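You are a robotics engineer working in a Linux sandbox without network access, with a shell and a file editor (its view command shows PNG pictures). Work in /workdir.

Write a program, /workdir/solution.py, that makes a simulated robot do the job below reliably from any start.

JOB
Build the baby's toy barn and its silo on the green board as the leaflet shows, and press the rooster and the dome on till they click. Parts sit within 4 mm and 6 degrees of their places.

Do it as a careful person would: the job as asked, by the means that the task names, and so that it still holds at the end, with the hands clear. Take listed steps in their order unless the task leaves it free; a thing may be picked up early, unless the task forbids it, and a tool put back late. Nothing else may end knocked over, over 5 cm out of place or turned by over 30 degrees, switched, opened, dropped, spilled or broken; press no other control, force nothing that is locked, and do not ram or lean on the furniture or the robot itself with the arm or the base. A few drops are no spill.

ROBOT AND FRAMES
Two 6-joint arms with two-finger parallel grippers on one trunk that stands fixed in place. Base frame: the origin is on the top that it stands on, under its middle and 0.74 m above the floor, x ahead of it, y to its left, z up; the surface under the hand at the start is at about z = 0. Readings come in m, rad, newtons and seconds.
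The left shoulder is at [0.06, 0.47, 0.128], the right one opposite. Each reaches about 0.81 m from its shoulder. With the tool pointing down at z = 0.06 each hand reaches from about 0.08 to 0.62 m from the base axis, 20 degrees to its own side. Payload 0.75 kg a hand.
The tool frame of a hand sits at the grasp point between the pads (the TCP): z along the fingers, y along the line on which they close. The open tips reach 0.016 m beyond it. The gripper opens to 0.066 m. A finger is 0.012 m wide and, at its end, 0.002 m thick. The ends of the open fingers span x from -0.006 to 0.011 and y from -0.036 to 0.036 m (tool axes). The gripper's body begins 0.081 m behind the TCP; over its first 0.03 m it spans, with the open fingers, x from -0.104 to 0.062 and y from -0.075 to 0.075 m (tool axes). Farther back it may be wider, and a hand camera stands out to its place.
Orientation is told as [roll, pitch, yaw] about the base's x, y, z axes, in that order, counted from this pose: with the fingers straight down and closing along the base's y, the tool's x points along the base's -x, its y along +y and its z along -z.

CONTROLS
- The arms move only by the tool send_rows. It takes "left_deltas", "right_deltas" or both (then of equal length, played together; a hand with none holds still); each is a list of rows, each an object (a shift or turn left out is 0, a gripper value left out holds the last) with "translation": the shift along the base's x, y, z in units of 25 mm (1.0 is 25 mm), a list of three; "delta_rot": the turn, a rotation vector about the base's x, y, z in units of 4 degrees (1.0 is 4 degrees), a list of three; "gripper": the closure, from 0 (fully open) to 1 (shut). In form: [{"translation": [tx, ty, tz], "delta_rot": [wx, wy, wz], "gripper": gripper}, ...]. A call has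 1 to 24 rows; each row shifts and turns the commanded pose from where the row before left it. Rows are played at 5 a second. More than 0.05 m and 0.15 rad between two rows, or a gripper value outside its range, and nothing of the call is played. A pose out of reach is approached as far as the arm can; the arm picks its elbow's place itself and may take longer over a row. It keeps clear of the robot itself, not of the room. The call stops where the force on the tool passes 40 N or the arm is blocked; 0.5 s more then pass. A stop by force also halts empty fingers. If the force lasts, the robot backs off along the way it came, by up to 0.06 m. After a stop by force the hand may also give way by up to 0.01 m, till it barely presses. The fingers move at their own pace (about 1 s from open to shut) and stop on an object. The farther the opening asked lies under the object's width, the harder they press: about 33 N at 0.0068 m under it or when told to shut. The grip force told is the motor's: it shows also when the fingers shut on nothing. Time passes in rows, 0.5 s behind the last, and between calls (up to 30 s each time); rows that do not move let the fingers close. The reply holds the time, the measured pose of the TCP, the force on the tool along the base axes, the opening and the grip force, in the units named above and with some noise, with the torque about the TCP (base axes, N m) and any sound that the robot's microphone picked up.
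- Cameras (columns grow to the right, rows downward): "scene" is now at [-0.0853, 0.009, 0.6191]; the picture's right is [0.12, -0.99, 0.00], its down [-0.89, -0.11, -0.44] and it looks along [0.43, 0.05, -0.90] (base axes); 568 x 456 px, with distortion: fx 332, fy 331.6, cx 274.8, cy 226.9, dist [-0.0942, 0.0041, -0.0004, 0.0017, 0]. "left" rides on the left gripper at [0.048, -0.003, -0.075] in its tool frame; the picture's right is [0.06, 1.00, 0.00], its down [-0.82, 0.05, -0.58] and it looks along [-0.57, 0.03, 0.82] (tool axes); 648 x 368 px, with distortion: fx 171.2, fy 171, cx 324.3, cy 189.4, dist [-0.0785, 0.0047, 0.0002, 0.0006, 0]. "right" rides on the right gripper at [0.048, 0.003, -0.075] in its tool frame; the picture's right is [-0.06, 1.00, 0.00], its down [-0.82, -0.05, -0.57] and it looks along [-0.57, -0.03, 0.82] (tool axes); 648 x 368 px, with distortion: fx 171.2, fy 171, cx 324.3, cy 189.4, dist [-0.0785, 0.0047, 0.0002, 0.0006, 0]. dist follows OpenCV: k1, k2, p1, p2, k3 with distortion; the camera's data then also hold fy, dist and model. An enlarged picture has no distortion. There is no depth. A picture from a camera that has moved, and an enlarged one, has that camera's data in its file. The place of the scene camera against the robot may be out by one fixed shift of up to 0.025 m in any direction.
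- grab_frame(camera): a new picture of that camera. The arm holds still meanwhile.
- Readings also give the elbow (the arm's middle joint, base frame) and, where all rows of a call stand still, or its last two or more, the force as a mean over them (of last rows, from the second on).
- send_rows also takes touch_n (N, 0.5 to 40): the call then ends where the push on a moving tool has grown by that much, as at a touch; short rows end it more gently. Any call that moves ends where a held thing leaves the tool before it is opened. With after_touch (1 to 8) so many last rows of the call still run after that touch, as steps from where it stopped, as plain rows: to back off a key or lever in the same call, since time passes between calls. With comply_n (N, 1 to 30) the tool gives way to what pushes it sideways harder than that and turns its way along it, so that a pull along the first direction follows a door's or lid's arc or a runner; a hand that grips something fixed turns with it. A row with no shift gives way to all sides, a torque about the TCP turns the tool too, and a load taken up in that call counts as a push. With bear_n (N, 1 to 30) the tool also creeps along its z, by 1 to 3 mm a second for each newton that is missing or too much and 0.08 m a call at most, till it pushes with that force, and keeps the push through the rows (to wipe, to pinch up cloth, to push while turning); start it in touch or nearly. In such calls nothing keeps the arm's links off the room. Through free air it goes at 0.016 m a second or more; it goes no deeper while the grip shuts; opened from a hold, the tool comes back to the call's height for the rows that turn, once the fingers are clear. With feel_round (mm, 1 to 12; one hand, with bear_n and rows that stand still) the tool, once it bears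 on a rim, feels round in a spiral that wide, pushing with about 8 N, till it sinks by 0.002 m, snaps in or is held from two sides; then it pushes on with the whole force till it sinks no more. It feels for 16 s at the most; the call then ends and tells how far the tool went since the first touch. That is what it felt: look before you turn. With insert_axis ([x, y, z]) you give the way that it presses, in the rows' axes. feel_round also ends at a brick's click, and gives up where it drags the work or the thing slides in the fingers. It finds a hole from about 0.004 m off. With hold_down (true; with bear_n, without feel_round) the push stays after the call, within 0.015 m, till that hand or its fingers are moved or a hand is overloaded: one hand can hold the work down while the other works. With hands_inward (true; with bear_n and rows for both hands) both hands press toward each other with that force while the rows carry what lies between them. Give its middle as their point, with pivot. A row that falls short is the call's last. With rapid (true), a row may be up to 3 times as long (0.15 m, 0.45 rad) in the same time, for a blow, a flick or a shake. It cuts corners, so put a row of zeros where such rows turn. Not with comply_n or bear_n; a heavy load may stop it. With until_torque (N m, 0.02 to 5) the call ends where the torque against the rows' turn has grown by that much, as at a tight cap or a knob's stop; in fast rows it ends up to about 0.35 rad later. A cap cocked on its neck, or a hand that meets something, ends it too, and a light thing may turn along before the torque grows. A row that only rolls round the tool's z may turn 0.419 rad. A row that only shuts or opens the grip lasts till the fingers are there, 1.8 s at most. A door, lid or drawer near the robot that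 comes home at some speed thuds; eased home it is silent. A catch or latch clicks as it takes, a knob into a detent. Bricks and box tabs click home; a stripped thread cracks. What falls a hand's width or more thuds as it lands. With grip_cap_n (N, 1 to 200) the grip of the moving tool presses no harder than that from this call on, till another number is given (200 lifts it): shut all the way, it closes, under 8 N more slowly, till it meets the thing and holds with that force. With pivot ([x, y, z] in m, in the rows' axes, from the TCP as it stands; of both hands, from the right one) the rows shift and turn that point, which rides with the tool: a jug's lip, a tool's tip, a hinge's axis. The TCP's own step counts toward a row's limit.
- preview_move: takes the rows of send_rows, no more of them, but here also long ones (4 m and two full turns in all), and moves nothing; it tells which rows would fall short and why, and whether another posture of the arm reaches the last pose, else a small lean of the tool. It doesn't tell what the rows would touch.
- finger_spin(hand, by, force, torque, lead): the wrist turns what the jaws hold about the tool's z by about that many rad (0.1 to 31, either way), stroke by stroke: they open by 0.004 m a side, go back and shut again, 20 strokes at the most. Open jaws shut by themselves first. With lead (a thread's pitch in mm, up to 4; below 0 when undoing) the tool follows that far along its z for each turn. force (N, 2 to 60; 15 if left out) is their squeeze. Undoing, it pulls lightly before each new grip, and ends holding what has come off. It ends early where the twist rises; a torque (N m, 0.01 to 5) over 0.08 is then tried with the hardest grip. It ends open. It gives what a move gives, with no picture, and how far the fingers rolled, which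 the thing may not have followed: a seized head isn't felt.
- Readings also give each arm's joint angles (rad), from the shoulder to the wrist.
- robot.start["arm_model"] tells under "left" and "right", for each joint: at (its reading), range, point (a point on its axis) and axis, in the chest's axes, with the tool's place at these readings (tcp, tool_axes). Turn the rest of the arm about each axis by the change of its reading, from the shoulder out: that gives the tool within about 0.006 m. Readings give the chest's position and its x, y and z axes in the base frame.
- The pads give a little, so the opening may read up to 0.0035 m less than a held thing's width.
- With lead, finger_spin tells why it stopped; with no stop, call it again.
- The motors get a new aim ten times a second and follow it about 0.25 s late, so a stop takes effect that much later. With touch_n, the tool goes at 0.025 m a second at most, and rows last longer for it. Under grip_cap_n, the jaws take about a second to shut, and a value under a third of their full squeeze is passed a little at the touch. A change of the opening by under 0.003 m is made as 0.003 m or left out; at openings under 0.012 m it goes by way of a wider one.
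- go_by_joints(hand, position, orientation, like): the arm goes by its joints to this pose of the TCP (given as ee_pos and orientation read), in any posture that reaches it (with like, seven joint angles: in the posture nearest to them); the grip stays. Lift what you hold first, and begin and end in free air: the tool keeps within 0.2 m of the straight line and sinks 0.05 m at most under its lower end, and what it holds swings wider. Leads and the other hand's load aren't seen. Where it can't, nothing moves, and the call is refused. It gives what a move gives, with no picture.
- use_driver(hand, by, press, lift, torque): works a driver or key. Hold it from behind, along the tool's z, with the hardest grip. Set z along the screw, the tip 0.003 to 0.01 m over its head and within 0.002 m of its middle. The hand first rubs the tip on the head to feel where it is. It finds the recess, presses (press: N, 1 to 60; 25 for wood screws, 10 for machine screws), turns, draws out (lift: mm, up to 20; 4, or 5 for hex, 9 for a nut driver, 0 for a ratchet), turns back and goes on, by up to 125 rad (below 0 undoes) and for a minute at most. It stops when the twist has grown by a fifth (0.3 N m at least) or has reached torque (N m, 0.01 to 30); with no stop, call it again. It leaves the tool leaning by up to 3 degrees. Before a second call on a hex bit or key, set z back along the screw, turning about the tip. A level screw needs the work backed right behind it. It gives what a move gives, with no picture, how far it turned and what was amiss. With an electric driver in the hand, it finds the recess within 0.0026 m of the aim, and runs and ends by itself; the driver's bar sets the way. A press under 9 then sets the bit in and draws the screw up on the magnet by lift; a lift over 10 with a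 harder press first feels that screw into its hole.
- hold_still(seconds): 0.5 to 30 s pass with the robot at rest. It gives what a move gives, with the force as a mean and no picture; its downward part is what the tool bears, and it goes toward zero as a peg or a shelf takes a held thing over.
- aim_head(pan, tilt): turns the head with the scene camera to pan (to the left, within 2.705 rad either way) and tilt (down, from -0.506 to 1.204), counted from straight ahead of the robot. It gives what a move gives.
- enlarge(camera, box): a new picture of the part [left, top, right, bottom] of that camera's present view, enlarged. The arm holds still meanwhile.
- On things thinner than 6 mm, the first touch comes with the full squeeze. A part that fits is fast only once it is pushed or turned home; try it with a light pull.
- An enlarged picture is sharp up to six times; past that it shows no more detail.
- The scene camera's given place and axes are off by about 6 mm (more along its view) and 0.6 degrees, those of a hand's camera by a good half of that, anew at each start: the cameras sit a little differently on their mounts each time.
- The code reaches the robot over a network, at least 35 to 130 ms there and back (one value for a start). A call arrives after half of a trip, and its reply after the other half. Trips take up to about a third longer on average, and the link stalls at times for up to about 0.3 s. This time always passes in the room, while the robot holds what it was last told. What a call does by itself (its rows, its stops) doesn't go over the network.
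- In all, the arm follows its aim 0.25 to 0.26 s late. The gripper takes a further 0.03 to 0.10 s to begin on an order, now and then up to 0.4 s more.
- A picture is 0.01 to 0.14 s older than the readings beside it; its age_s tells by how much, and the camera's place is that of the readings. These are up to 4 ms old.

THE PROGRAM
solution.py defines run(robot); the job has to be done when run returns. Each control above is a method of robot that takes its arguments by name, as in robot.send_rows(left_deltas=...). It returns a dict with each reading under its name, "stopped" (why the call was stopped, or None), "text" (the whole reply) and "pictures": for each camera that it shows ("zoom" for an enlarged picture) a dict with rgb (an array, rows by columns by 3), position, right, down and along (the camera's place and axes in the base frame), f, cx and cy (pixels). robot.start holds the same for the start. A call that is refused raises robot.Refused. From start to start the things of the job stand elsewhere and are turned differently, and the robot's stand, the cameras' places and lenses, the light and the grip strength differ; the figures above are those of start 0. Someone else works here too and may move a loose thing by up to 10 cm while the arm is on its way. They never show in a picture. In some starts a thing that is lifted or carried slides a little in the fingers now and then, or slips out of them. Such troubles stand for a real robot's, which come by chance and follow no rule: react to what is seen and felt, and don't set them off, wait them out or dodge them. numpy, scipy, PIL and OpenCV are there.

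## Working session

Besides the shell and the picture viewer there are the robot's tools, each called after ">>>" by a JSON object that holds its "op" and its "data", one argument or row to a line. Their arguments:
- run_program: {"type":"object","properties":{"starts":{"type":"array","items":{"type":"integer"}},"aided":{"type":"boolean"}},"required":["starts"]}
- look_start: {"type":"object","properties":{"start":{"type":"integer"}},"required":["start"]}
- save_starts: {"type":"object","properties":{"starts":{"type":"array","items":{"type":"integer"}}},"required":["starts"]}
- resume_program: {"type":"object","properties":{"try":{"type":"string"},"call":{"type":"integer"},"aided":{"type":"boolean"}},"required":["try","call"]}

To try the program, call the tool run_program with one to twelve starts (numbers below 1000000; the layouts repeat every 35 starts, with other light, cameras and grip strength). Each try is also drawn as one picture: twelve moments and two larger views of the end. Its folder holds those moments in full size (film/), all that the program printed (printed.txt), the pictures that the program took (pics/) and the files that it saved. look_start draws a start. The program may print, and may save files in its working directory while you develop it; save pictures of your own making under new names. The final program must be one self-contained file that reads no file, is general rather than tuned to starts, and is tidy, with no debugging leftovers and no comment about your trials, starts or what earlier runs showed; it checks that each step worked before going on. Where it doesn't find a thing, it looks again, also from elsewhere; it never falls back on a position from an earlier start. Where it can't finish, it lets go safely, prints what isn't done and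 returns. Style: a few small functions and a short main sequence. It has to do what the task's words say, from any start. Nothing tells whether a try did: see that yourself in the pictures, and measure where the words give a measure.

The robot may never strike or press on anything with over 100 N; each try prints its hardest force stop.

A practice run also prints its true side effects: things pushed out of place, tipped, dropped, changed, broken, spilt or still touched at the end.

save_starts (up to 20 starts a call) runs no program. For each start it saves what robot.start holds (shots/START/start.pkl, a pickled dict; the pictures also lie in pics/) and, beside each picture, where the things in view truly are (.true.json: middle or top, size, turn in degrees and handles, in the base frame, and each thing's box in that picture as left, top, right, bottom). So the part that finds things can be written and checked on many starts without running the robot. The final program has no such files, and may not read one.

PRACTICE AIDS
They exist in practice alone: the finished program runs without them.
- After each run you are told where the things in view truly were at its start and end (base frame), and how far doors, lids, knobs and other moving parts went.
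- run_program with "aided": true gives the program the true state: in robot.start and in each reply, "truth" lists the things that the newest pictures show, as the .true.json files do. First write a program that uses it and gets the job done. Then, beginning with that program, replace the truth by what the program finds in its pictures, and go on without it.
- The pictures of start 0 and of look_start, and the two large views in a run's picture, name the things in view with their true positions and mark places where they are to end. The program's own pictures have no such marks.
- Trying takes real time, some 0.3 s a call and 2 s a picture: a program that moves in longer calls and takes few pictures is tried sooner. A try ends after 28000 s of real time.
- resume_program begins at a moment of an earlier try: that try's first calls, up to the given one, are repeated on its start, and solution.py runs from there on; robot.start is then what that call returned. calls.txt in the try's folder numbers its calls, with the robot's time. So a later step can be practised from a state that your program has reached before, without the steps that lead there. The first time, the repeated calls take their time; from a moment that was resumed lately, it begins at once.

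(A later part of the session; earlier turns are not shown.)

>>> {"op": "run_program", "data": {
  "starts": [100,101,102,103,104,105,106,107,108,109,110,111],
  "aided": true
}}

```text
start 100: the program ran to its end; ended at 1274 s after 912 calls; force stops 0; side effects: none; picture: runs/034_start100/film.png
truly, at the start (base frame, m): barn board middle [0.362, 0.015, 0.065], turned 82.0 degrees; window wall middle [0.358, 0.27, 0.05], turned -92.0 degrees; end wall middle [0.308, 0.272, 0.05], turned -92.0 degrees; end wall middle [0.258, 0.274, 0.05], turned -92.0 degrees; door wall middle [0.208, 0.275, 0.05], turned -92.0 degrees; corner post middle [0.272, 0.478, 0.055], turned -116.0 degrees; corner post middle [0.322, 0.454, 0.055], turned -116.0 degrees; corner post middle [0.372, 0.429, 0.055], turned -116.0 degrees; corner post middle [0.423, 0.405, 0.055], turned -116.0 degrees; barn roof middle [0.528, -0.305, 0.049], turned 1.0 degrees; silo drum middle [0.091, -0.149, 0.024], turned -94.0 degrees; silo drum middle [0.285, -0.515, 0.024], turned 172.0 degrees; rooster vane middle [0.2, -0.245, 0.006], turned 80.0 degrees; silo dome middle [0.14, -0.36, 0.017], turned 15.0 degrees; slotted stand middle [0.283, 0.273, 0.011], turned -92.0 degrees; barn leaflet middle [0.632, 0.013, 0.133], turned -97.0 degrees
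truly, at the end (base frame, m): barn board middle [0.362, 0.015, 0.065], turned 81.0 degrees; window wall middle [0.309, -0.018, 0.064], turned 81.0 degrees; end wall middle [0.347, -0.094, 0.064], turned -8.0 degrees; end wall middle [0.367, 0.045, 0.064], turned 172.0 degrees; door wall middle [0.404, -0.032, 0.064], turned 81.0 degrees; corner post middle [0.299, -0.087, 0.058], turned 171.0 degrees; corner post middle [0.394, -0.101, 0.058], turned 171.0 degrees; corner post middle [0.414, 0.038, 0.058], turned -98.0 degrees; corner post middle [0.319, 0.052, 0.058], turned -8.0 degrees; barn roof middle [0.357, -0.026, 0.149], turned 82.0 degrees; silo drum middle [0.377, 0.114, 0.046], turned -94.0 degrees; silo drum middle [0.377, 0.114, 0.094], turned 155.0 degrees; rooster vane middle [0.357, -0.028, 0.214], turned 81.0 degrees; silo dome middle [0.377, 0.114, 0.135], turned -32.0 degrees; post holder middle [0.347, 0.442, 0.01], turned -116.0 degrees; slotted stand middle [0.284, 0.273, 0.011], turned -92.0 degrees
Mishap: the dome is not where it was
Mishap: the dome is not home yet
Done: the barn and its silo stand, and the rooster and the dome have clicked.

start 101: the program ran to its end; ended at 1105 s after 835 calls; force stops 0; side effects: none; picture: runs/034_start101/film.png
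truly, at the start (base frame, m): barn board middle [0.287, -0.001, 0.065], turned 24.0 degrees; window wall middle [0.401, 0.233, 0.05], turned -86.0 degrees; end wall middle [0.352, 0.229, 0.05], turned -86.0 degrees; end wall middle [0.302, 0.225, 0.05], turned -86.0 degrees; door wall middle [0.252, 0.221, 0.05], turned -86.0 degrees; corner post middle [0.339, 0.414, 0.055], turned -107.0 degrees; corner post middle [0.392, 0.398, 0.055], turned -107.0 degrees; corner post middle [0.446, 0.382, 0.055], turned -107.0 degrees; corner post middle [0.5, 0.366, 0.055], turned -107.0 degrees; barn roof middle [0.4, -0.242, 0.049], turned -90.0 degrees; silo drum middle [0.174, -0.289, 0.024], turned 3.0 degrees; silo drum middle [0.211, -0.551, 0.024], turned -48.0 degrees; rooster vane middle [0.309, -0.506, 0.006], turned 93.0 degrees; silo dome middle [0.312, -0.376, 0.017], turned -93.0 degrees; slotted stand middle [0.327, 0.227, 0.011], turned -86.0 degrees; barn leaflet middle [0.602, -0.042, 0.133], turned -87.0 degrees
truly, at the end (base frame, m): barn board middle [0.287, -0.001, 0.065], turned 24.0 degrees; window wall middle [0.231, 0.027, 0.064], turned 24.0 degrees; end wall middle [0.187, -0.046, 0.064], turned -65.0 degrees; end wall middle [0.315, 0.012, 0.064], turned -65.0 degrees; door wall middle [0.27, -0.061, 0.064], turned -156.0 degrees; corner post middle [0.206, -0.09, 0.058], turned -156.0 degrees; corner post middle [0.335, -0.033, 0.058], turned -67.0 degrees; corner post middle [0.295, 0.055, 0.058], turned 113.0 degrees; corner post middle [0.167, -0.002, 0.058], turned 114.0 degrees; barn roof middle [0.252, -0.017, 0.149], turned -156.0 degrees; silo drum middle [0.379, 0.039, 0.046], turned 9.0 degrees; silo drum middle [0.379,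 0.039, 0.094], turned -102.0 degrees; rooster vane middle [0.249, -0.018, 0.214], turned 24.0 degrees; silo dome middle [0.379, 0.04, 0.135], turned -150.0 degrees; post holder middle [0.412, 0.392, 0.01], turned -107.0 degrees; slotted stand middle [0.322, 0.228, 0.011], turned -85.0 degrees
Done: the barn and its silo stand, and the rooster and the dome have clicked.

start 102: the program ran to its end; ended at 980 s after 745 calls; force stops 0; side effects: none; picture: runs/034_start102/film.png
truly, at the start (base frame, m): barn board middle [0.187, 0.169, 0.065], turned -170.0 degrees; window wall middle [0.381, 0.388, 0.05], turned -89.0 degrees; end wall middle [0.331, 0.387, 0.05], turned -89.0 degrees; end wall middle [0.281, 0.386, 0.05], turned -89.0 degrees; door wall middle [0.231, 0.385, 0.05], turned -89.0 degrees; corner post middle [0.225, 0.551, 0.055], turned -87.0 degrees; corner post middle [0.281, 0.554, 0.055], turned -87.0 degrees; corner post middle [0.337, 0.556, 0.055], turned -87.0 degrees; corner post middle [0.393, 0.559, 0.055], turned -87.0 degrees; barn roof middle [0.377, -0.173, 0.049], turned -87.0 degrees; silo drum middle [0.405, 0.153, 0.024], turned 80.0 degrees; silo drum middle [0.251, -0.247, 0.024], turned -149.0 degrees; rooster vane middle [0.523, -0.227, 0.006], turned 95.0 degrees; silo dome middle [0.223, -0.081, 0.017], turned -85.0 degrees; barn leaflet middle [0.581, 0.08, 0.133], turned -94.0 degrees; slotted stand middle [0.306, 0.387, 0.011], turned -89.0 degrees
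truly, at the end (base frame, m): barn board middle [0.187, 0.169, 0.065], turned -169.0 degrees; window wall middle [0.235, 0.129, 0.064], turned -169.0 degrees; end wall middle [0.295, 0.188, 0.064], turned -80.0 degrees; end wall middle [0.157, 0.163, 0.064], turned -79.0 degrees; door wall middle [0.217, 0.223, 0.064], turned -169.0 degrees; corner post middle [0.148, 0.211, 0.058], turned -170.0 degrees; corner post middle [0.166, 0.116, 0.058], turned -169.0 degrees; corner post middle [0.286, 0.236, 0.058], turned -169.0 degrees; corner post middle [0.303, 0.141, 0.058], turned -169.0 degrees; barn roof middle [0.226, 0.176, 0.149], turned 11.0 degrees; silo drum middle [0.088, 0.15, 0.046], turned -149.0 degrees; silo drum middle [0.088, 0.15, 0.094], turned -75.0 degrees; rooster vane middle [0.228, 0.176, 0.214], turned -169.0 degrees; silo dome middle [0.088, 0.151, 0.135], turned -74.0 degrees; slotted stand middle [0.303, 0.387, 0.011], turned -89.0 degrees; post holder middle [0.307, 0.555, 0.01], turned -87.0 degrees
Done: the barn and its silo stand, and the rooster and the dome have clicked.

start 103: the program ran to its end; ended at 1317 s after 879 calls; force stops 0; side effects: none; picture: runs/034_start103/film.png
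truly, at the start (base frame, m): barn board middle [0.275, -0.053, 0.065], turned 24.0 degrees; window wall middle [0.395, 0.174, 0.05], turned -90.0 degrees; end wall middle [0.345, 0.174, 0.05], turned -90.0 degrees; end wall middle [0.295, 0.173, 0.05], turned -90.0 degrees; door wall middle [0.245, 0.173, 0.05], turned -90.0 degrees; corner post middle [0.212, 0.363, 0.055], turned -91.0 degrees; corner post middle [0.268, 0.363, 0.055], turned -91.0 degrees; corner post middle [0.324, 0.362, 0.055], turned -91.0 degrees; corner post middle [0.38, 0.361, 0.055], turned -91.0 degrees; barn roof middle [0.399, -0.301, 0.049], turned -90.0 degrees; silo drum middle [0.271, -0.466, 0.024], turned -17.0 degrees; silo drum middle [0.274, -0.353, 0.024], turned -64.0 degrees; rooster vane middle [0.286, -0.247, 0.006], turned 104.0 degrees; silo dome middle [0.441, -0.498, 0.017], turned -73.0 degrees; slotted stand middle [0.32, 0.173, 0.011], turned -90.0 degrees; post holder middle [0.296, 0.362, 0.01], turned -91.0 degrees
truly, at the end (base frame, m): barn board middle [0.275, -0.053, 0.065], turned 24.0 degrees; window wall middle [0.218, -0.025, 0.064], turned -156.0 degrees; end wall middle [0.173, -0.096, 0.064], turned -67.0 degrees; end wall middle [0.302, -0.04, 0.064], turned -66.0 degrees; door wall middle [0.256, -0.113, 0.064], turned -157.0 degrees; corner post middle [0.322, -0.085, 0.058], turned 24.0 degrees; corner post middle [0.283, 0.003, 0.058], turned 114.0 degrees; corner post middle [0.193, -0.141, 0.058], turned 24.0 degrees; corner post middle [0.154, -0.053, 0.058], turned -66.0 degrees; barn roof middle [0.238, -0.067, 0.149], turned -156.0 degrees; silo drum middle [0.366, -0.013, 0.094], turned -17.0 degrees; silo drum middle [0.366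, -0.014, 0.046], turned 79.0 degrees; rooster vane middle [0.236, -0.068, 0.214], turned 23.0 degrees; silo dome middle [0.366, -0.013, 0.135], turned 7.0 degrees; post holder middle [0.288, 0.363, 0.01], turned -91.0 degrees; slotted stand middle [0.317, 0.174, 0.011], turned -89.0 degrees
Mishap: the drum is not where it was
Mishap: the right arm was stopped: stopped in row 9 (right hand): the held thing left the tool; the commanded pose is now the measured one
Done: the barn and its silo stand, and the rooster and the dome have clicked.

start 104: the program ran to its end; ended at 1160 s after 847 calls; force stops 0; side effects: none; picture: runs/034_start104/film.png
truly, at the start (base frame, m): barn board middle [0.172, -0.076, 0.065], turned 83.0 degrees; window wall middle [0.394, 0.187, 0.05], turned -82.0 degrees; end wall middle [0.344, 0.18, 0.05], turned -82.0 degrees; end wall middle [0.295, 0.174, 0.05], turned -82.0 degrees; door wall middle [0.245, 0.167, 0.05], turned -82.0 degrees; corner post middle [0.253, 0.372, 0.055], turned -101.0 degrees; corner post middle [0.308, 0.361, 0.055], turned -101.0 degrees; corner post middle [0.363, 0.35, 0.055], turned -101.0 degrees; corner post middle [0.417, 0.339, 0.055], turned -101.0 degrees; barn roof middle [0.363, -0.478, 0.049], turned 1.0 degrees; silo drum middle [0.195, -0.414, 0.024], turned 56.0 degrees; silo drum middle [0.341, -0.171, 0.024], turned 116.0 degrees; rooster vane middle [0.287, -0.335, 0.006], turned -139.0 degrees; silo dome middle [0.522, -0.458, 0.017], turned -140.0 degrees; slotted stand middle [0.319, 0.177, 0.011], turned -82.0 degrees; post holder middle [0.335, 0.355, 0.01], turned -101.0 degrees
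truly, at the end (base frame, m): barn board middle [0.172, -0.076, 0.065], turned 83.0 degrees; window wall middle [0.119, -0.11, 0.064], turned -97.0 degrees; end wall middle [0.158, -0.185, 0.064], turned -7.0 degrees; end wall middle [0.175, -0.046, 0.064], turned -7.0 degrees; door wall middle [0.216, -0.122, 0.064], turned -97.0 degrees; corner post middle [0.111, -0.179, 0.058], turned 83.0 degrees; corner post middle [0.207, -0.191, 0.058], turned 83.0 degrees; corner post middle [0.224, -0.052, 0.058], turned -97.0 degrees; corner post middle [0.128, -0.04, 0.058], turned -97.0 degrees; barn roof middle [0.168, -0.116, 0.149], turned 83.0 degrees; silo drum middle [0.185, 0.023, 0.094], turned -23.0 degrees; silo drum middle [0.184, 0.023, 0.046], turned 80.0 degrees; rooster vane middle [0.168, -0.118, 0.214], turned 83.0 degrees; silo dome middle [0.184, 0.024, 0.135], turned 123.0 degrees; post holder middle [0.335, 0.369, 0.01], turned -100.0 degrees; slotted stand middle [0.382, 0.207, 0.011], turned -109.0 degrees
Mishap: the post is not where it was
Mishap: the dome is not home yet
Done: the barn and its silo stand, and the rooster and the dome have clicked.

start 105: the program ran to its end; ended at 1003 s after 766 calls; force stops 0; side effects: none; picture: runs/034_start105/film.png
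truly, at the start (base frame, m): barn board middle [0.22, 0.095, 0.065], turned 10.0 degrees; window wall middle [0.383, 0.365, 0.05], turned -58.0 degrees; end wall middle [0.341, 0.339, 0.05], turned -58.0 degrees; end wall middle [0.298, 0.312, 0.05], turned -58.0 degrees; door wall middle [0.256, 0.286, 0.05], turned -58.0 degrees; corner post middle [0.257, 0.564, 0.055], turned -114.0 degrees; corner post middle [0.308, 0.541, 0.055], turned -114.0 degrees; corner post middle [0.36, 0.518, 0.055], turned -114.0 degrees; corner post middle [0.411, 0.495, 0.055], turned -114.0 degrees; barn roof middle [0.406, -0.14, 0.049], turned -81.0 degrees; silo drum middle [0.218, -0.153, 0.024], turned 71.0 degrees; silo drum middle [0.196, -0.387, 0.024], turned -135.0 degrees; rooster vane middle [0.276, -0.419, 0.006], turned -176.0 degrees; silo dome middle [0.442, -0.333, 0.017], turned -119.0 degrees; slotted stand middle [0.319, 0.325, 0.011], turned -58.0 degrees; barn leaflet middle [0.616, 0.102, 0.133], turned -95.0 degrees
truly, at the end (base frame, m): barn board middle [0.22, 0.095, 0.065], turned 10.0 degrees; window wall middle [0.172, 0.136, 0.064], turned 10.0 degrees; end wall middle [0.112, 0.077, 0.064], turned -80.0 degrees; end wall middle [0.25, 0.101, 0.064], turned -80.0 degrees; door wall middle [0.188, 0.04, 0.064], turned -170.0 degrees; corner post middle [0.258, 0.053, 0.058], turned -170.0 degrees; corner post middle [0.241, 0.148, 0.058], turned -80.0 degrees; corner post middle [0.12, 0.029, 0.058], turned -80.0 degrees; corner post middle [0.103, 0.124, 0.058], turned -170.0 degrees; barn roof middle [0.181, 0.089, 0.149], turned 10.0 degrees; silo drum middle [0.319, 0.112, 0.046], turned -18.0 degrees; silo drum middle [0.318, 0.112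, 0.094], turned -1.0 degrees; rooster vane middle [0.179, 0.089, 0.214], turned 10.0 degrees; silo dome middle [0.318, 0.112, 0.135], turned -88.0 degrees; post holder middle [0.331, 0.53, 0.01], turned -114.0 degrees; slotted stand middle [0.32, 0.326, 0.011], turned -58.0 degrees
Done: the barn and its silo stand, and the rooster and the dome have clicked.

start 106: the program ran to its end; ended at 1189 s after 812 calls; force stops 0; side effects: none; picture: runs/034_start106/film.png
truly, at the start (base frame, m): barn board middle [0.304, -0.158, 0.065], turned 171.0 degrees; window wall middle [0.309, 0.152, 0.05], turned -85.0 degrees; end wall middle [0.259, 0.148, 0.05], turned -85.0 degrees; end wall middle [0.209, 0.144, 0.05], turned -85.0 degrees; door wall middle [0.159, 0.139, 0.05], turned -85.0 degrees; corner post middle [0.204, 0.302, 0.055], turned -66.0 degrees; corner post middle [0.256, 0.325, 0.055], turned -66.0 degrees; corner post middle [0.307, 0.347, 0.055], turned -66.0 degrees; corner post middle [0.358, 0.37, 0.055], turned -66.0 degrees; barn roof middle [0.38, -0.392, 0.049], turned -94.0 degrees; silo drum middle [0.22, -0.004, 0.024], turned -130.0 degrees; silo drum middle [0.179, -0.388, 0.024], turned -167.0 degrees; rooster vane middle [0.213, -0.494, 0.006], turned -166.0 degrees; silo dome middle [0.555, -0.472, 0.017], turned 41.0 degrees; slotted stand middle [0.234, 0.146, 0.011], turned -85.0 degrees; farm animals box middle [0.725, -0.57, 0.07], turned -97.0 degrees
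truly, at the end (base frame, m): barn board middle [0.305, -0.158, 0.065], turned 171.0 degrees; window wall middle [0.337, -0.211, 0.064], turned 171.0 degrees; end wall middle [0.275, -0.153, 0.064], turned -99.0 degrees; end wall middle [0.413, -0.175, 0.064], turned -99.0 degrees; door wall middle [0.352, -0.116, 0.064], turned 171.0 degrees; corner post middle [0.421, -0.127, 0.058], turned 171.0 degrees; corner post middle [0.283, -0.106, 0.058], turned -9.0 degrees; corner post middle [0.406, -0.223, 0.058], turned 171.0 degrees; corner post middle [0.268, -0.201, 0.058], turned 81.0 degrees; barn roof middle [0.346, -0.164, 0.149], turned -9.0 degrees; silo drum middle [0.206, -0.142, 0.046], turned -95.0 degrees; silo drum middle [0.206, -0.142, 0.094], turned 46.0 degrees; rooster vane middle [0.348, -0.165, 0.214], turned 171.0 degrees; silo dome middle [0.206, -0.143, 0.135], turned 107.0 degrees; post holder middle [0.279, 0.338, 0.01], turned -66.0 degrees
Mishap: the drum is not where it was
Done: the barn and its silo stand, and the rooster and the dome have clicked.

start 107: the program ran to its end; ended at 1188 s after 866 calls; force stops 0; side effects: none; picture: runs/034_start107/film.png
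truly, at the start (base frame, m): barn board middle [0.263, -0.017, 0.065], turned 179.0 degrees; window wall middle [0.453, 0.163, 0.05], turned -93.0 degrees; end wall middle [0.403, 0.166, 0.05], turned -93.0 degrees; end wall middle [0.353, 0.168, 0.05], turned -93.0 degrees; door wall middle [0.303, 0.171, 0.05], turned -93.0 degrees; corner post middle [0.292, 0.38, 0.055], turned -108.0 degrees; corner post middle [0.345, 0.362, 0.055], turned -108.0 degrees; corner post middle [0.398, 0.345, 0.055], turned -108.0 degrees; corner post middle [0.451, 0.327, 0.055], turned -108.0 degrees; barn roof middle [0.443, -0.378, 0.049], turned -133.0 degrees; silo drum middle [0.195, -0.268, 0.024], turned 41.0 degrees; silo drum middle [0.268, -0.489, 0.024], turned 158.0 degrees; rooster vane middle [0.363, -0.164, 0.006], turned 119.0 degrees; silo dome middle [0.351, -0.579, 0.017], turned -95.0 degrees; slotted stand middle [0.378, 0.167, 0.011], turned -93.0 degrees; barn leaflet middle [0.627, -0.017, 0.133], turned -101.0 degrees
truly, at the end (base frame, m): barn board middle [0.263, -0.017, 0.065], turned 179.0 degrees; window wall middle [0.303, -0.066, 0.064], turned 179.0 degrees; end wall middle [0.374, -0.02, 0.064], turned -91.0 degrees; end wall middle [0.233, -0.018, 0.064], turned -91.0 degrees; door wall middle [0.304, 0.03, 0.064], turned 179.0 degrees; corner post middle [0.233, -0.065, 0.058], turned 179.0 degrees; corner post middle [0.234, 0.031, 0.058], turned -1.0 degrees; corner post middle [0.374, 0.029, 0.058], turned 0.0 degrees; corner post middle [0.373, -0.067, 0.058], turned -1.0 degrees; barn roof middle [0.304, -0.018, 0.149], turned 179.0 degrees; silo drum middle [0.195, -0.268, 0.024], turned 41.0 degrees; silo drum middle [0.268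, -0.489, 0.024], turned 158.0 degrees; rooster vane middle [0.138, -0.129, 0.006], turned 34.0 degrees; silo dome middle [0.351, -0.579, 0.017], turned -95.0 degrees; post holder middle [0.37, 0.354, 0.01], turned -108.0 degrees
Mishap: the rooster is not where it was
Mishap: the rooster is not where it was
Mishap: the rooster is not where it was
Mishap: the rooster is not where it was
Mishap: the rooster is not where it was
Mishap: the rooster is not where it was
Mishap: the rooster is not where it was
Mishap: the rooster is not where it was
Mishap: the rooster is not where it was
Stopped: too many mishaps
Not done: rooster, drum, drum, dome

start 108: the program ran to its end; ended at 1014 s after 752 calls; force stops 0; side effects: none; picture: runs/034_start108/film.png
truly, at the start (base frame, m): barn board middle [0.28, 0.119, 0.065], turned -37.0 degrees; window wall middle [0.463, 0.384, 0.05], turned -89.0 degrees; end wall middle [0.413, 0.383, 0.05], turned -89.0 degrees; end wall middle [0.363, 0.383, 0.05], turned -89.0 degrees; door wall middle [0.313, 0.382, 0.05], turned -89.0 degrees; corner post middle [0.217, 0.551, 0.055], turned -84.0 degrees; corner post middle [0.272, 0.557, 0.055], turned -84.0 degrees; corner post middle [0.328, 0.562, 0.055], turned -84.0 degrees; corner post middle [0.384, 0.568, 0.055], turned -84.0 degrees; barn roof middle [0.342, -0.163, 0.049], turned -162.0 degrees; silo drum middle [0.162, -0.254, 0.024], turned -175.0 degrees; silo drum middle [0.549, -0.244, 0.024], turned -9.0 degrees; rooster vane middle [0.143, -0.086, 0.006], turned -177.0 degrees; silo dome middle [0.301, -0.384, 0.017], turned -14.0 degrees; slotted stand middle [0.388, 0.383, 0.011], turned -89.0 degrees; post holder middle [0.3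, 0.559, 0.01], turned -84.0 degrees
truly, at the end (base frame, m): barn board middle [0.28, 0.119, 0.065], turned -37.0 degrees; window wall middle [0.276, 0.181, 0.064], turned -36.0 degrees; end wall middle [0.191, 0.184, 0.064], turned -127.0 degrees; end wall middle [0.305, 0.101, 0.064], turned 53.0 degrees; door wall middle [0.219, 0.104, 0.064], turned -37.0 degrees; corner post middle [0.275, 0.062, 0.058], turned -36.0 degrees; corner post middle [0.333, 0.139, 0.058], turned -37.0 degrees; corner post middle [0.163, 0.146, 0.058], turned -37.0 degrees; corner post middle [0.22, 0.223, 0.058], turned -36.0 degrees; barn roof middle [0.247, 0.141, 0.149], turned 144.0 degrees; silo drum middle [0.361, 0.059, 0.094], turned 126.0 degrees; silo drum middle [0.36, 0.06, 0.046], turned 13.0 degrees; rooster vane middle [0.245, 0.143, 0.214], turned -36.0 degrees; silo dome middle [0.36, 0.059, 0.135], turned 110.0 degrees; post holder middle [0.295, 0.559, 0.01], turned -84.0 degrees; slotted stand middle [0.386, 0.383, 0.011], turned -90.0 degrees
Done: the barn and its silo stand, and the rooster and the dome have clicked.

start 109: the program ran to its end; ended at 1072 s after 831 calls; force stops 0; side effects: none; picture: runs/034_start109/film.png
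truly, at the start (base frame, m): barn board middle [0.296, -0.036, 0.065], turned 2.0 degrees; window wall middle [0.278, 0.246, 0.05], turned -65.0 degrees; end wall middle [0.232, 0.225, 0.05], turned -65.0 degrees; end wall middle [0.187, 0.204, 0.05], turned -65.0 degrees; door wall middle [0.142, 0.183, 0.05], turned -65.0 degrees; corner post middle [0.391, 0.412, 0.055], turned -121.0 degrees; corner post middle [0.439, 0.384, 0.055], turned -121.0 degrees; corner post middle [0.488, 0.355, 0.055], turned -121.0 degrees; corner post middle [0.536, 0.327, 0.055], turned -121.0 degrees; barn roof middle [0.37, -0.239, 0.049], turned -77.0 degrees; silo drum middle [0.2, -0.194, 0.024], turned 22.0 degrees; silo drum middle [0.153, -0.364, 0.024], turned -1.0 degrees; rooster vane middle [0.233, -0.282, 0.006], turned -39.0 degrees; silo dome middle [0.416, -0.443, 0.017], turned -53.0 degrees; slotted stand middle [0.21, 0.214, 0.011], turned -65.0 degrees; barn leaflet middle [0.597, -0.046, 0.133], turned -83.0 degrees
truly, at the end (base frame, m): barn board middle [0.304, 0.022, 0.065], turned 3.0 degrees; window wall middle [0.262, 0.068, 0.064], turned -177.0 degrees; end wall middle [0.194, 0.017, 0.064], turned -88.0 degrees; end wall middle [0.334, 0.024, 0.064], turned 92.0 degrees; door wall middle [0.267, -0.029, 0.064], turned 3.0 degrees; corner post middle [0.197, -0.031, 0.058], turned -177.0 degrees; corner post middle [0.336, -0.025, 0.058], turned 2.0 degrees; corner post middle [0.332, 0.071, 0.058], turned -87.0 degrees; corner post middle [0.192, 0.065, 0.058], turned -177.0 degrees; barn roof middle [0.265, 0.02, 0.149], turned -177.0 degrees; silo drum middle [0.404, 0.026, 0.046], turned -78.0 degrees; silo drum middle [0.405, 0.026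, 0.094], turned 80.0 degrees; rooster vane middle [0.263, 0.02, 0.214], turned 3.0 degrees; silo dome middle [0.404, 0.026, 0.135], turned 46.0 degrees; post holder middle [0.463, 0.37, 0.01], turned -121.0 degrees; slotted stand middle [0.21, 0.214, 0.011], turned -65.0 degrees
Mishap: the board is not where it was
Mishap: the right arm was stopped: stopped in row 7 (right hand): the held thing left the tool; the commanded pose is now the measured one
Mishap: the right arm was stopped: stopped in row 6 (right hand): the held thing left the tool; the commanded pose is now the measured one
Done: the barn and its silo stand, and the rooster and the dome have clicked.

start 110: the program ran to its end; ended at 1001 s after 756 calls; force stops 0; side effects: none; picture: runs/034_start110/film.png
truly, at the start (base frame, m): barn board middle [0.301, 0.13, 0.065], turned 86.0 degrees; window wall middle [0.455, 0.371, 0.05], turned -96.0 degrees; end wall middle [0.405, 0.376, 0.05], turned -96.0 degrees; end wall middle [0.355, 0.38, 0.05], turned -96.0 degrees; door wall middle [0.306, 0.385, 0.05], turned -96.0 degrees; corner post middle [0.214, 0.525, 0.055], turned -80.0 degrees; corner post middle [0.27, 0.535, 0.055], turned -80.0 degrees; corner post middle [0.325, 0.545, 0.055], turned -80.0 degrees; corner post middle [0.38, 0.555, 0.055], turned -80.0 degrees; barn roof middle [0.431, -0.177, 0.049], turned 100.0 degrees; silo drum middle [0.156, -0.004, 0.024], turned 159.0 degrees; silo drum middle [0.087, -0.179, 0.024], turned 30.0 degrees; rooster vane middle [0.245, -0.345, 0.006], turned -35.0 degrees; silo dome middle [0.101, -0.324, 0.017], turned 59.0 degrees; slotted stand middle [0.38, 0.378, 0.011], turned -96.0 degrees; post holder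 middle [0.297, 0.54, 0.01], turned -80.0 degrees
truly, at the end (base frame, m): barn board middle [0.301, 0.13, 0.065], turned 86.0 degrees; window wall middle [0.25, 0.093, 0.064], turned 86.0 degrees; end wall middle [0.292, 0.021, 0.064], turned 176.0 degrees; end wall middle [0.302, 0.16, 0.064], turned 176.0 degrees; door wall middle [0.345, 0.087, 0.064], turned 86.0 degrees; corner post middle [0.351, 0.157, 0.058], turned 176.0 degrees; corner post middle [0.255, 0.164, 0.058], turned 86.0 degrees; corner post middle [0.34, 0.017, 0.058], turned 87.0 degrees; corner post middle [0.244, 0.024, 0.058], turned 86.0 degrees; barn roof middle [0.298, 0.091, 0.149], turned 86.0 degrees; silo drum middle [0.308, 0.23, 0.094], turned 124.0 degrees; silo drum middle [0.308, 0.229, 0.046], turned 33.0 degrees; rooster vane middle [0.297, 0.089, 0.214], turned 86.0 degrees; silo dome middle [0.308, 0.23, 0.135], turned 146.0 degrees; post holder middle [0.292, 0.539, 0.01], turned -80.0 degrees; slotted stand middle [0.376, 0.379, 0.011], turned -96.0 degrees
Done: the barn and its silo stand, and the rooster and the dome have clicked.

start 111: the program ran to its end; ended at 767 s after 524 calls; force stops 0; side effects: none; picture: runs/034_start111/film.png
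truly, at the start (base frame, m): barn board middle [0.228, -0.067, 0.065], turned -28.0 degrees; window wall middle [0.318, 0.183, 0.05], turned -85.0 degrees; end wall middle [0.269, 0.179, 0.05], turned -85.0 degrees; end wall middle [0.219, 0.175, 0.05], turned -85.0 degrees; door wall middle [0.169, 0.171, 0.05], turned -85.0 degrees; corner post middle [0.15, 0.321, 0.055], turned -71.0 degrees; corner post middle [0.202, 0.339, 0.055], turned -71.0 degrees; corner post middle [0.255, 0.357, 0.055], turned -71.0 degrees; corner post middle [0.308, 0.376, 0.055], turned -71.0 degrees; barn roof middle [0.433, -0.37, 0.049], turned -127.0 degrees; silo drum middle [0.241, -0.455, 0.024], turned -72.0 degrees; silo drum middle [0.039, -0.277, 0.024], turned -13.0 degrees; rooster vane middle [0.228, -0.367, 0.006], turned 51.0 degrees; silo dome middle [0.18, -0.616, 0.017], turned 64.0 degrees; barn leaflet middle [0.561, -0.007, 0.133], turned -80.0 degrees; slotted stand middle [0.244, 0.177, 0.011], turned -85.0 degrees
truly, at the end (base frame, m): barn board middle [0.228, -0.067, 0.065], turned -28.0 degrees; window wall middle [0.293, 0.181, 0.052], turned -85.0 degrees; end wall middle [0.265, 0.178, 0.05], turned -85.0 degrees; end wall middle [0.219, 0.175, 0.05], turned -85.0 degrees; door wall middle [0.169, 0.171, 0.05], turned -85.0 degrees; corner post middle [0.233, -0.123, 0.058], turned 62.0 degrees; corner post middle [0.277, -0.038, 0.058], turned -27.0 degrees; corner post middle [0.109, -0.058, 0.058], turned -28.0 degrees; corner post middle [0.153, 0.027, 0.058], turned 152.0 degrees; barn roof middle [0.433, -0.37, 0.049], turned -127.0 degrees; silo drum middle [0.241, -0.455, 0.024], turned -72.0 degrees; silo drum middle [0.039, -0.277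, 0.024], turned -13.0 degrees; rooster vane middle [0.228, -0.367, 0.006], turned 51.0 degrees; silo dome middle [0.18, -0.616, 0.017], turned 64.0 degrees; post holder middle [0.224, 0.348, 0.01], turned -71.0 degrees; slotted stand middle [0.244, 0.177, 0.011], turned -85.0 degrees
Mishap: the left arm was stopped: stopped in row 1 (left hand): the held thing left the tool; the commanded pose is now the measured one
Mishap: the window wall is not where it was
Mishap: the window wall is not where it was
Mishap: the window wall is not where it was
Mishap: the window wall is not where it was
Mishap: the window wall is not where it was
Mishap: the window wall is not where it was
Mishap: the window wall is not where it was
Mishap: the window wall is not where it was
Stopped: too many mishaps
Not done: window wall, end wall, end wall, door wall, roof, rooster, drum, drum, dome
```

```bash
cd /workdir; awk '/==== STEP 10/{f=1} f' runs/034_start107/log.txt | cut -c1-230 | head -70; grep -E '^S0' runs/034_start107/log.txt | head -12
```

```text
==== STEP 10 rooster call 619 t786
LEG rooster right cost 8.6 spot False axis [ 0.  -1.   0.2] [-0.  11.3  6.6]
   travel off 6.4
   travel off 3.7
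L126 c623 t798 r hand[0.2 -0.4 -0.7 -0.1 -0.1 0.1] roost[-2.3 1.  3.3 0.2 -0. -0.1]0.89/190,0.91/210
L127 c626 t800 r hand[-0.1 0.4 -0.2 0. -0.1 -0.1] roost[-0.1 0. -0.1 0.  0.1 0. ]0.88/104,0.90/209
     settle 0 x-0.5
L128 c631 t806 r hand[0.4 -0.1 0.4 0.  0.1 0. ] roost[-0.1 -0.  0.1 -0.9 -0.  0.5]1.00/13,0.80/112
HANDOVER direct inf pass 3.2
   travel off 3.1
L129 c634 t812 r hand[-0.4 -0.1 -0.1 -0.1 -0.1 -0. ] roost[-19.6  0.2 48.5 -28.8 30.9  4.1]0.00/0,0.64/118
   travel off 1.4
L130 c638 denied
Mishap: the rooster is not where it was
==== RECOVER call 638 t816
   travel off 3.6
   travel off 1.7
==== STEP 10 rooster call 650 t832
L131 c652 t832 r hand[1.1 -0.6 -0.2 -0.  0.1 0.1] roost[0.3 -0.  0.1 -0.2 -0.7 0.2]0.00/201,0.59/116
HANDOVER direct inf pass 2.9
   travel off 1.0
L132 c655 t839 r hand[-0.2 -0.3 0. -0. -0. -0. ] roost[0.1 -0.  0.2 -1.2 -0.2 1. ]0.00/187,0.56/116
   travel off 4.2
L133 c659 denied
Mishap: the rooster is not where it was
==== RECOVER call 659 t846
   travel off 3.3
   travel off 1.8
   travel off 2.2
L134 c674 t866 l hand[-0. -0.9 0.6 -0.3 0.1 -0.2] board[0.1 0.1 0.2 -0. -0.1 0. ]0.97/324,0.80/311 door [0.1 -0.3 -0.1 -0.  0.  0. ]0.00/0,0.61/33 end w[0.2 0.1 -0.1 -0.1 0.5 -0.1]0.85/46,0.00/0 end w[0. 0. 0. -0. -0. 0.]0.00/0,0.
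   travel off 4.2
L135 c677 t870 l hand[-0.8 -0.3 0.5 -0.  0.1 -0. ] board[0. -0.  0.1 0. -0.1 0. ]0.97/337,0.97/300 door [0.1 1.1 -0.5 0.6 -0.2 -0.2]0.00/0,0.98/82 end w[0.1 -0. -0.  0.  0.  0. ]0.85/46,0.00/0 end w[0. 0. 0. -0. -0. -0.]0.00/0,0.0
   travel off 3.1
L136 c680 t875 l hand[0.3 1.2 -0.  0.1 -0.1 -0. ] board[0.  0.1 0. -0. -0.  0. ]0.87/273,0.96/252 door [-0. 0. -0. -0. 0. 0.]0.00/0,0.00/0 end w[0.1 -0.  0.2 0.2 0.  0. ]0.62/32,0.98/48 end w[-0. 0. -0. -0. 0. -0.]0.00/0,0.00/0 wi
   travel off 1.3
L137 c684 t883 l hand[-0.6 -0.8 -0.2 0.2 0.4 0.1] board[-0.  0.1 0.1 -0. -0.  0. ]0.99/78,0.73/184 door [0. 0. -0. -0. 0. 0.]0.00/0,0.00/0 end w[-0. 0. 0. -0. -0. 0.]0.00/0,0.00/0 end w[0. -0. -0. -0. 0. 0.]0.00/0,0.00/0 windo[-0.
   travel off 1.7
==== STEP 10 rooster call 686 t891
L138 c688 t891 r hand[-0.4 0.1 0.3 -0.1 -0.2 0.1] roost[0.3 -0.1 -0.1 -0.1 0.  0.2]0.00/203,0.56/121
HANDOVER direct inf pass 2.9
   travel off 1.8
L139 c691 t899 r hand[-0. -0.8 -0.5 0.2 0.2 -0.2] roost[-0.1 -0.  0.1 -0.5 -0.3 0.5]0.00/214,0.51/123
   travel off 2.2
L140 c695 denied
Mishap: the rooster is not where it was
==== RECOVER call 695 t907
   travel off 3.9
   travel off 4.0
==== STEP 10 rooster call 707 t924
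L141 c709 t924 r hand[-0.3 -0.3 -0. -0.3 -0.  0.1] roost[0.1 -0.  0.2 1. -0.4 -0.8]0.00/201,0.61/124
HANDOVER direct inf pass 3.0
   travel off 1.5
L142 c712 t932 r hand[-0.8 -0.2 0.1 0.1 0.  0.1] roost[0.1 -0.1 0. -0.3 -0.1 0.3]0.00/172,0.56/125
   travel off 1.8
L143 c716 denied
Mishap: the rooster is not where it was
==== RECOVER call 716 t938
   travel off 2.3
   travel off 1.2
==== STEP 10 rooster call 728 t954
L144 c730 t954 r hand[0.5 -0.6 -0.8 -0.3 0.1 -0.1] roost[-0.5 0.1 0.2 -0.7 -0.  0.5]0.00/203,0.62/107
HANDOVER direct inf pass 2.9
   travel off 1.9
L145 c733 t961 r hand[-0.3 -0.1 -1.1 0.  0.1 0. ] roost[-0.3 0.1 -0.1 -0.4 0.1 0.2]0.00/215,0.52/105
   travel off 2.1
L146 c737 denied
Mishap: the rooster is not where it was
==== RECOVER call 737 t969
   travel off 4.6
   travel off 1.8
S001 c11 board True [262.2 -10.6  29.2] yaw 178.8 up 1.00 pics 1 None
S010 c47 stand True [379.1 173.   -0.9] yaw -93.3 up 1.00 pics 1 None
S011 c51 holder False [  -6.7 -464.9    0.2] yaw 79.8 up 1.00 pics 4 None
S012 c52 roof True [ 441.1 -375.3   -0.6] yaw 46.2 up 1.00 pics 1 None
S013 c53 drum True [ 192.3 -260.5    0.4] yaw 1.2 up 1.00 pics 1 None
S014 c54 drum True [ 263.7 -482.7    0.1] yaw -4.0 up 1.00 pics 1 None
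S015 c55 dome True [ 344.8 -572.1    1.4] yaw -1.4 up 1.00 pics 1 None
S016 c56 rooster True [ 339.8 -169.6    7.1] yaw 118.3 up -0.17 pics 1 None
S017 c62 holder False [369.4 351.4  -0. ] yaw 30.0 up 1.00 pics 4 None
S018 c65 holder True [371.7 359.7  -1. ] yaw 71.1 up 1.00 pics 1 None
```

```bash
cd /workdir && awk '/==== STEP 5/{f=1} f' runs/034_start111/log.txt | cut -c1-250 | head -50; grep -h 'travel off' runs/034_*/log.txt | awk '{print int($3)}' | sort -n | uniq -c; grep -H TEXT runs/034_*/log.txt | cut -c1-260
```

```text
==== STEP 5 window wall call 238 t332
LEG window wall left cost 0.6 spot False axis [-0.2  0.  -1. ] [ 3.1  0.  72.4]
   travel off 4.9
   travel off 1.8
L052 c242 t343 l hand[-0.7 -0.3 -0.6 0.2 0.3 0.2] stand[-0.1 -0.1 0.2 -0. -0. -0. ]0.87/464,0.79/286 windo[-0.1 0.4 -0.  0.4 0.1 0.1]0.91/230,0.73/182
L053 c245 t346 l hand[0.2 0.3 -0.1 -0.  0.  0. ] stand[0. -0. 0. -0. 0. 0.]0.88/464,0.85/241 windo[-0.1 0.1 -0.1 0.  0.  0. ]0.90/171,0.61/144
     settle 0 x-0.9
L054 c250 t353 l hand[-0. -0.  1.1 -0.2 -0.1 -0. ] windo[-9.7 1.2 51. -1. -1.4 0.2]0.61/225,0.12/98
  STOPPED c251 t357.9 stopped in row 1 (left hand): the held thing left the tool; the commanded pose is now the measured one | left_ee_pos: [0.3275, 0.1759, 0.131] left_contact_force: [0.4, 0.4, -0.8] left_width: 0.0 left_joint angles: [0.939, 0.272,
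Mishap: the left arm was stopped: stopped in row 1 (left hand): the held thing left the tool; the commanded pose is now the measured one
==== RECOVER call 251 t358
   travel off 4.7
S055 c266 window wall False [204.1   8.5  21.4] yaw 152.6 up 1.00 pics 2 None
S056 c270 window wall False [204.1   8.5  21.4] yaw 152.6 up 1.00 pics 2 None
S057 c274 window wall False [204.1   8.5  21.4] yaw 152.6 up 1.00 pics 2 None
   travel off 1.8
S058 c276 window wall False [204.1   8.5  21.4] yaw 152.6 up 1.00 pics 0 right
   travel off 1.7
S059 c278 window wall False [204.1   8.5  21.4] yaw 152.6 up 1.00 pics 0 right
   travel off 3.0
S060 c281 window wall True [251.6 231.   14.7] yaw 93.3 up 0.99 pics 1 right
==== STEP 5 window wall call 283 t391
LEG window wall left cost 5.2 spot False axis [-1.   0.  -0.3] [48.1 -0.  73.3]
   travel off 4.0
   travel off 2.6
L061 c287 denied
Mishap: the window wall is not where it was
==== RECOVER call 287 t400
   travel off 5.2
S062 c303 window wall False [204.    8.5  21.4] yaw 152.6 up 1.00 pics 2 None
S063 c307 window wall False [204.    8.5  21.4] yaw 152.6 up 1.00 pics 2 None
S064 c311 window wall False [204.    8.5  21.4] yaw 152.6 up 1.00 pics 2 None
   travel off 1.5
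S065 c313 window wall False [204.    8.5  21.4] yaw 152.6 up 1.00 pics 0 right
   travel off 2.8
S066 c315 window wall False [204.    8.5  21.4] yaw 152.6 up 1.00 pics 0 right
   travel off 0.5
S067 c318 window wall True [252.3 232.9  15.5] yaw 92.7 up 0.99 pics 1 right
   travel off 3.6
L068 c325 t443 l hand[0.3 1.6 -0.2 -0.1 -0.1 0. ] obs[1.2 1.8 0.4 -0. -0.4 0.1] board[0.  0.1 -0.1 0. -0. -0. ]0.95/408,0.77/332,0.86/275 post[0.1 0.2 0.3 0.2 -0.1 0.2]0.97/255,0.87/202,0.95/246 post[0.2 -0.1 0.2 -0.1 -0.2 0.4]0.89/160,0.81/179,0.00/
   travel off 1.2
L069 c329 t448 l hand[-0.3 -1.6 0.1 0.1 0.1 0. ] obs[0.1 0.4 -0.2 0. -0.  0. ] board[-0. 0. -0. -0. 0. -0.]0.94/403,0.94/380,0.86/269 post[0.1 -0.1 0.  0.  0. -0. ]0.97/255,0.70/247,0.92/246 post[-0.3 -0.1 0. -0.1 0.2 -0.4]0.88/160,0.66/145,0.00/0 po
   travel off 1.9
L070 c334 t457 l hand[0.4 1.  0.3 -0.3 -0.2 0.1] obs[0.2 0.2 -0.4 0.  0.  0. ] board[0. -0.1 -0.1 0. -0.  0. ]0.93/394,0.90/346,0.87/269 post[-0.1 0.  0.2 -0. -0.1 0.1]0.97/255,0.93/154,0.95/246 post[-0.4 0.  0.3 -0.1 0.1 0.2]0.89/160,0.83/249,0.00/0
   travel off 3.3
L071 c339 t469 l hand[0.1 -1.3 -0.5 0.3 -0.  0.1] obs[0.1 0.5 -0.6 -0.1 0.1 0. ] board[-0.  0.  0.1 0. -0.  0. ]0.95/342,0.91/309,0.87/268 post[0.2 -0.1 -0. -0.1 -0. -0.2]0.93/44,0.99/117,0.96/246 post[0.2 -0.1 0.2 -0. -0.1 -0.2]0.89/160,0.94/106,0.0
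   travel off 2.3
   travel off 5.4
L072 c345 t494 r hand[-1.2 -3. -0.2 -0.  0.2 -0.1] board[0.1 0. -0.  0. -0.  0. ]0.96/363,0.95/377 post[-0.3 0. -0.2 0.  0.1 0.6]0.97/255,0.94/97 post[0.5 0.2 -0.5 0.1 -0.2 -0.1]0.91/160,0.96/250 post[-0.2 -0.2 -0.2 -0.1 0.1 -0. ]0.90/251,0.86/166 po
   travel off 1.7
     41 0
    186 1
    214 2
    177 3
     93 4
     44 5
     26 6
      9 7
     10 8
      2 9
      1 10
      2 11
      1 15
```

```bash
cd /workdir && cat dev/raw.py; python3 dev/rp.py 034_start107 L128 L129 L130 L131; cp view/a.jpg view/b.jpg; python3 dev/rp.py 034_start111 L053 L054 S060 L061
```

```text
"""raw.py RUN COLS W L099:2 L100:0,1 ... -> view/a.jpg, the saved pictures as they are"""
import sys,glob,pickle,cv2
sys.path.insert(0,'/workdir/dev')
from mont import mont
d=glob.glob(f'/workdir/runs/{sys.argv[1]}*')[0]; ims=[]
for a in sys.argv[4:]:
    tag,_,k=a.partition(':'); pics=pickle.load(open(f'{d}/{tag}.pkl','rb'))[2]
    for i in map(int,k.split(',')) if k else range(len(pics)):
        im=cv2.imdecode(pics[i]["rgb"],1)[...,::-1].copy(); cv2.putText(im,f'{tag}:{i}',(3,22),0,.8,(0,255,255),2); ims.append(im)
mont(ims,'/workdir/view/a.jpg',int(sys.argv[2]),int(sys.argv[3]))
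L128 hand [ 0.5 -0.   0.5  0.   0.1  0. ] rooster[-0.  -0.  -0.1 -1.2  0.1  0.4]0.83/124
L129 hand [-0.4 -0.1 -0.1 -0.1 -0.1 -0. ] rooster[-24.   -0.   47.1  -8.4  40.3   3.7]0.64/111
L130 hand [ 0.8  0.3  3.5 -0.4  0.2  0.3] rooster[ 0.1  0.  -0.  -0.3  0.   0.1]0.28/287
L131 hand [ 1.1 -0.6 -0.2 -0.   0.1  0.1] rooster[ 0.2 -0.1  0.4 -0.3 -1.2  0.4]0.25/318
L053 hand [ 0.2  0.4 -0.1 -0.   0.   0. ] stand[ 0.1 -0.  -0.  -0.   0.   0. ]0.86/705 window wall[-0.1  0.1 -0.2 -0.   0.1  0. ]0.74/370
L054 hand [-0.  -0.   1.1 -0.2 -0.1 -0. ] window wall[-10.    1.   51.2  -0.8  -1.5   0.3]0.46/324
S060 window wall True [253.9 219.8  22.5]
L061 hand [-2.1 -1.7 -0.9  0.2  0.2 -0.2] window wall[ 1.9 -6.4 -3.1 -0.5 -1.3  2.2]0.35/288
```

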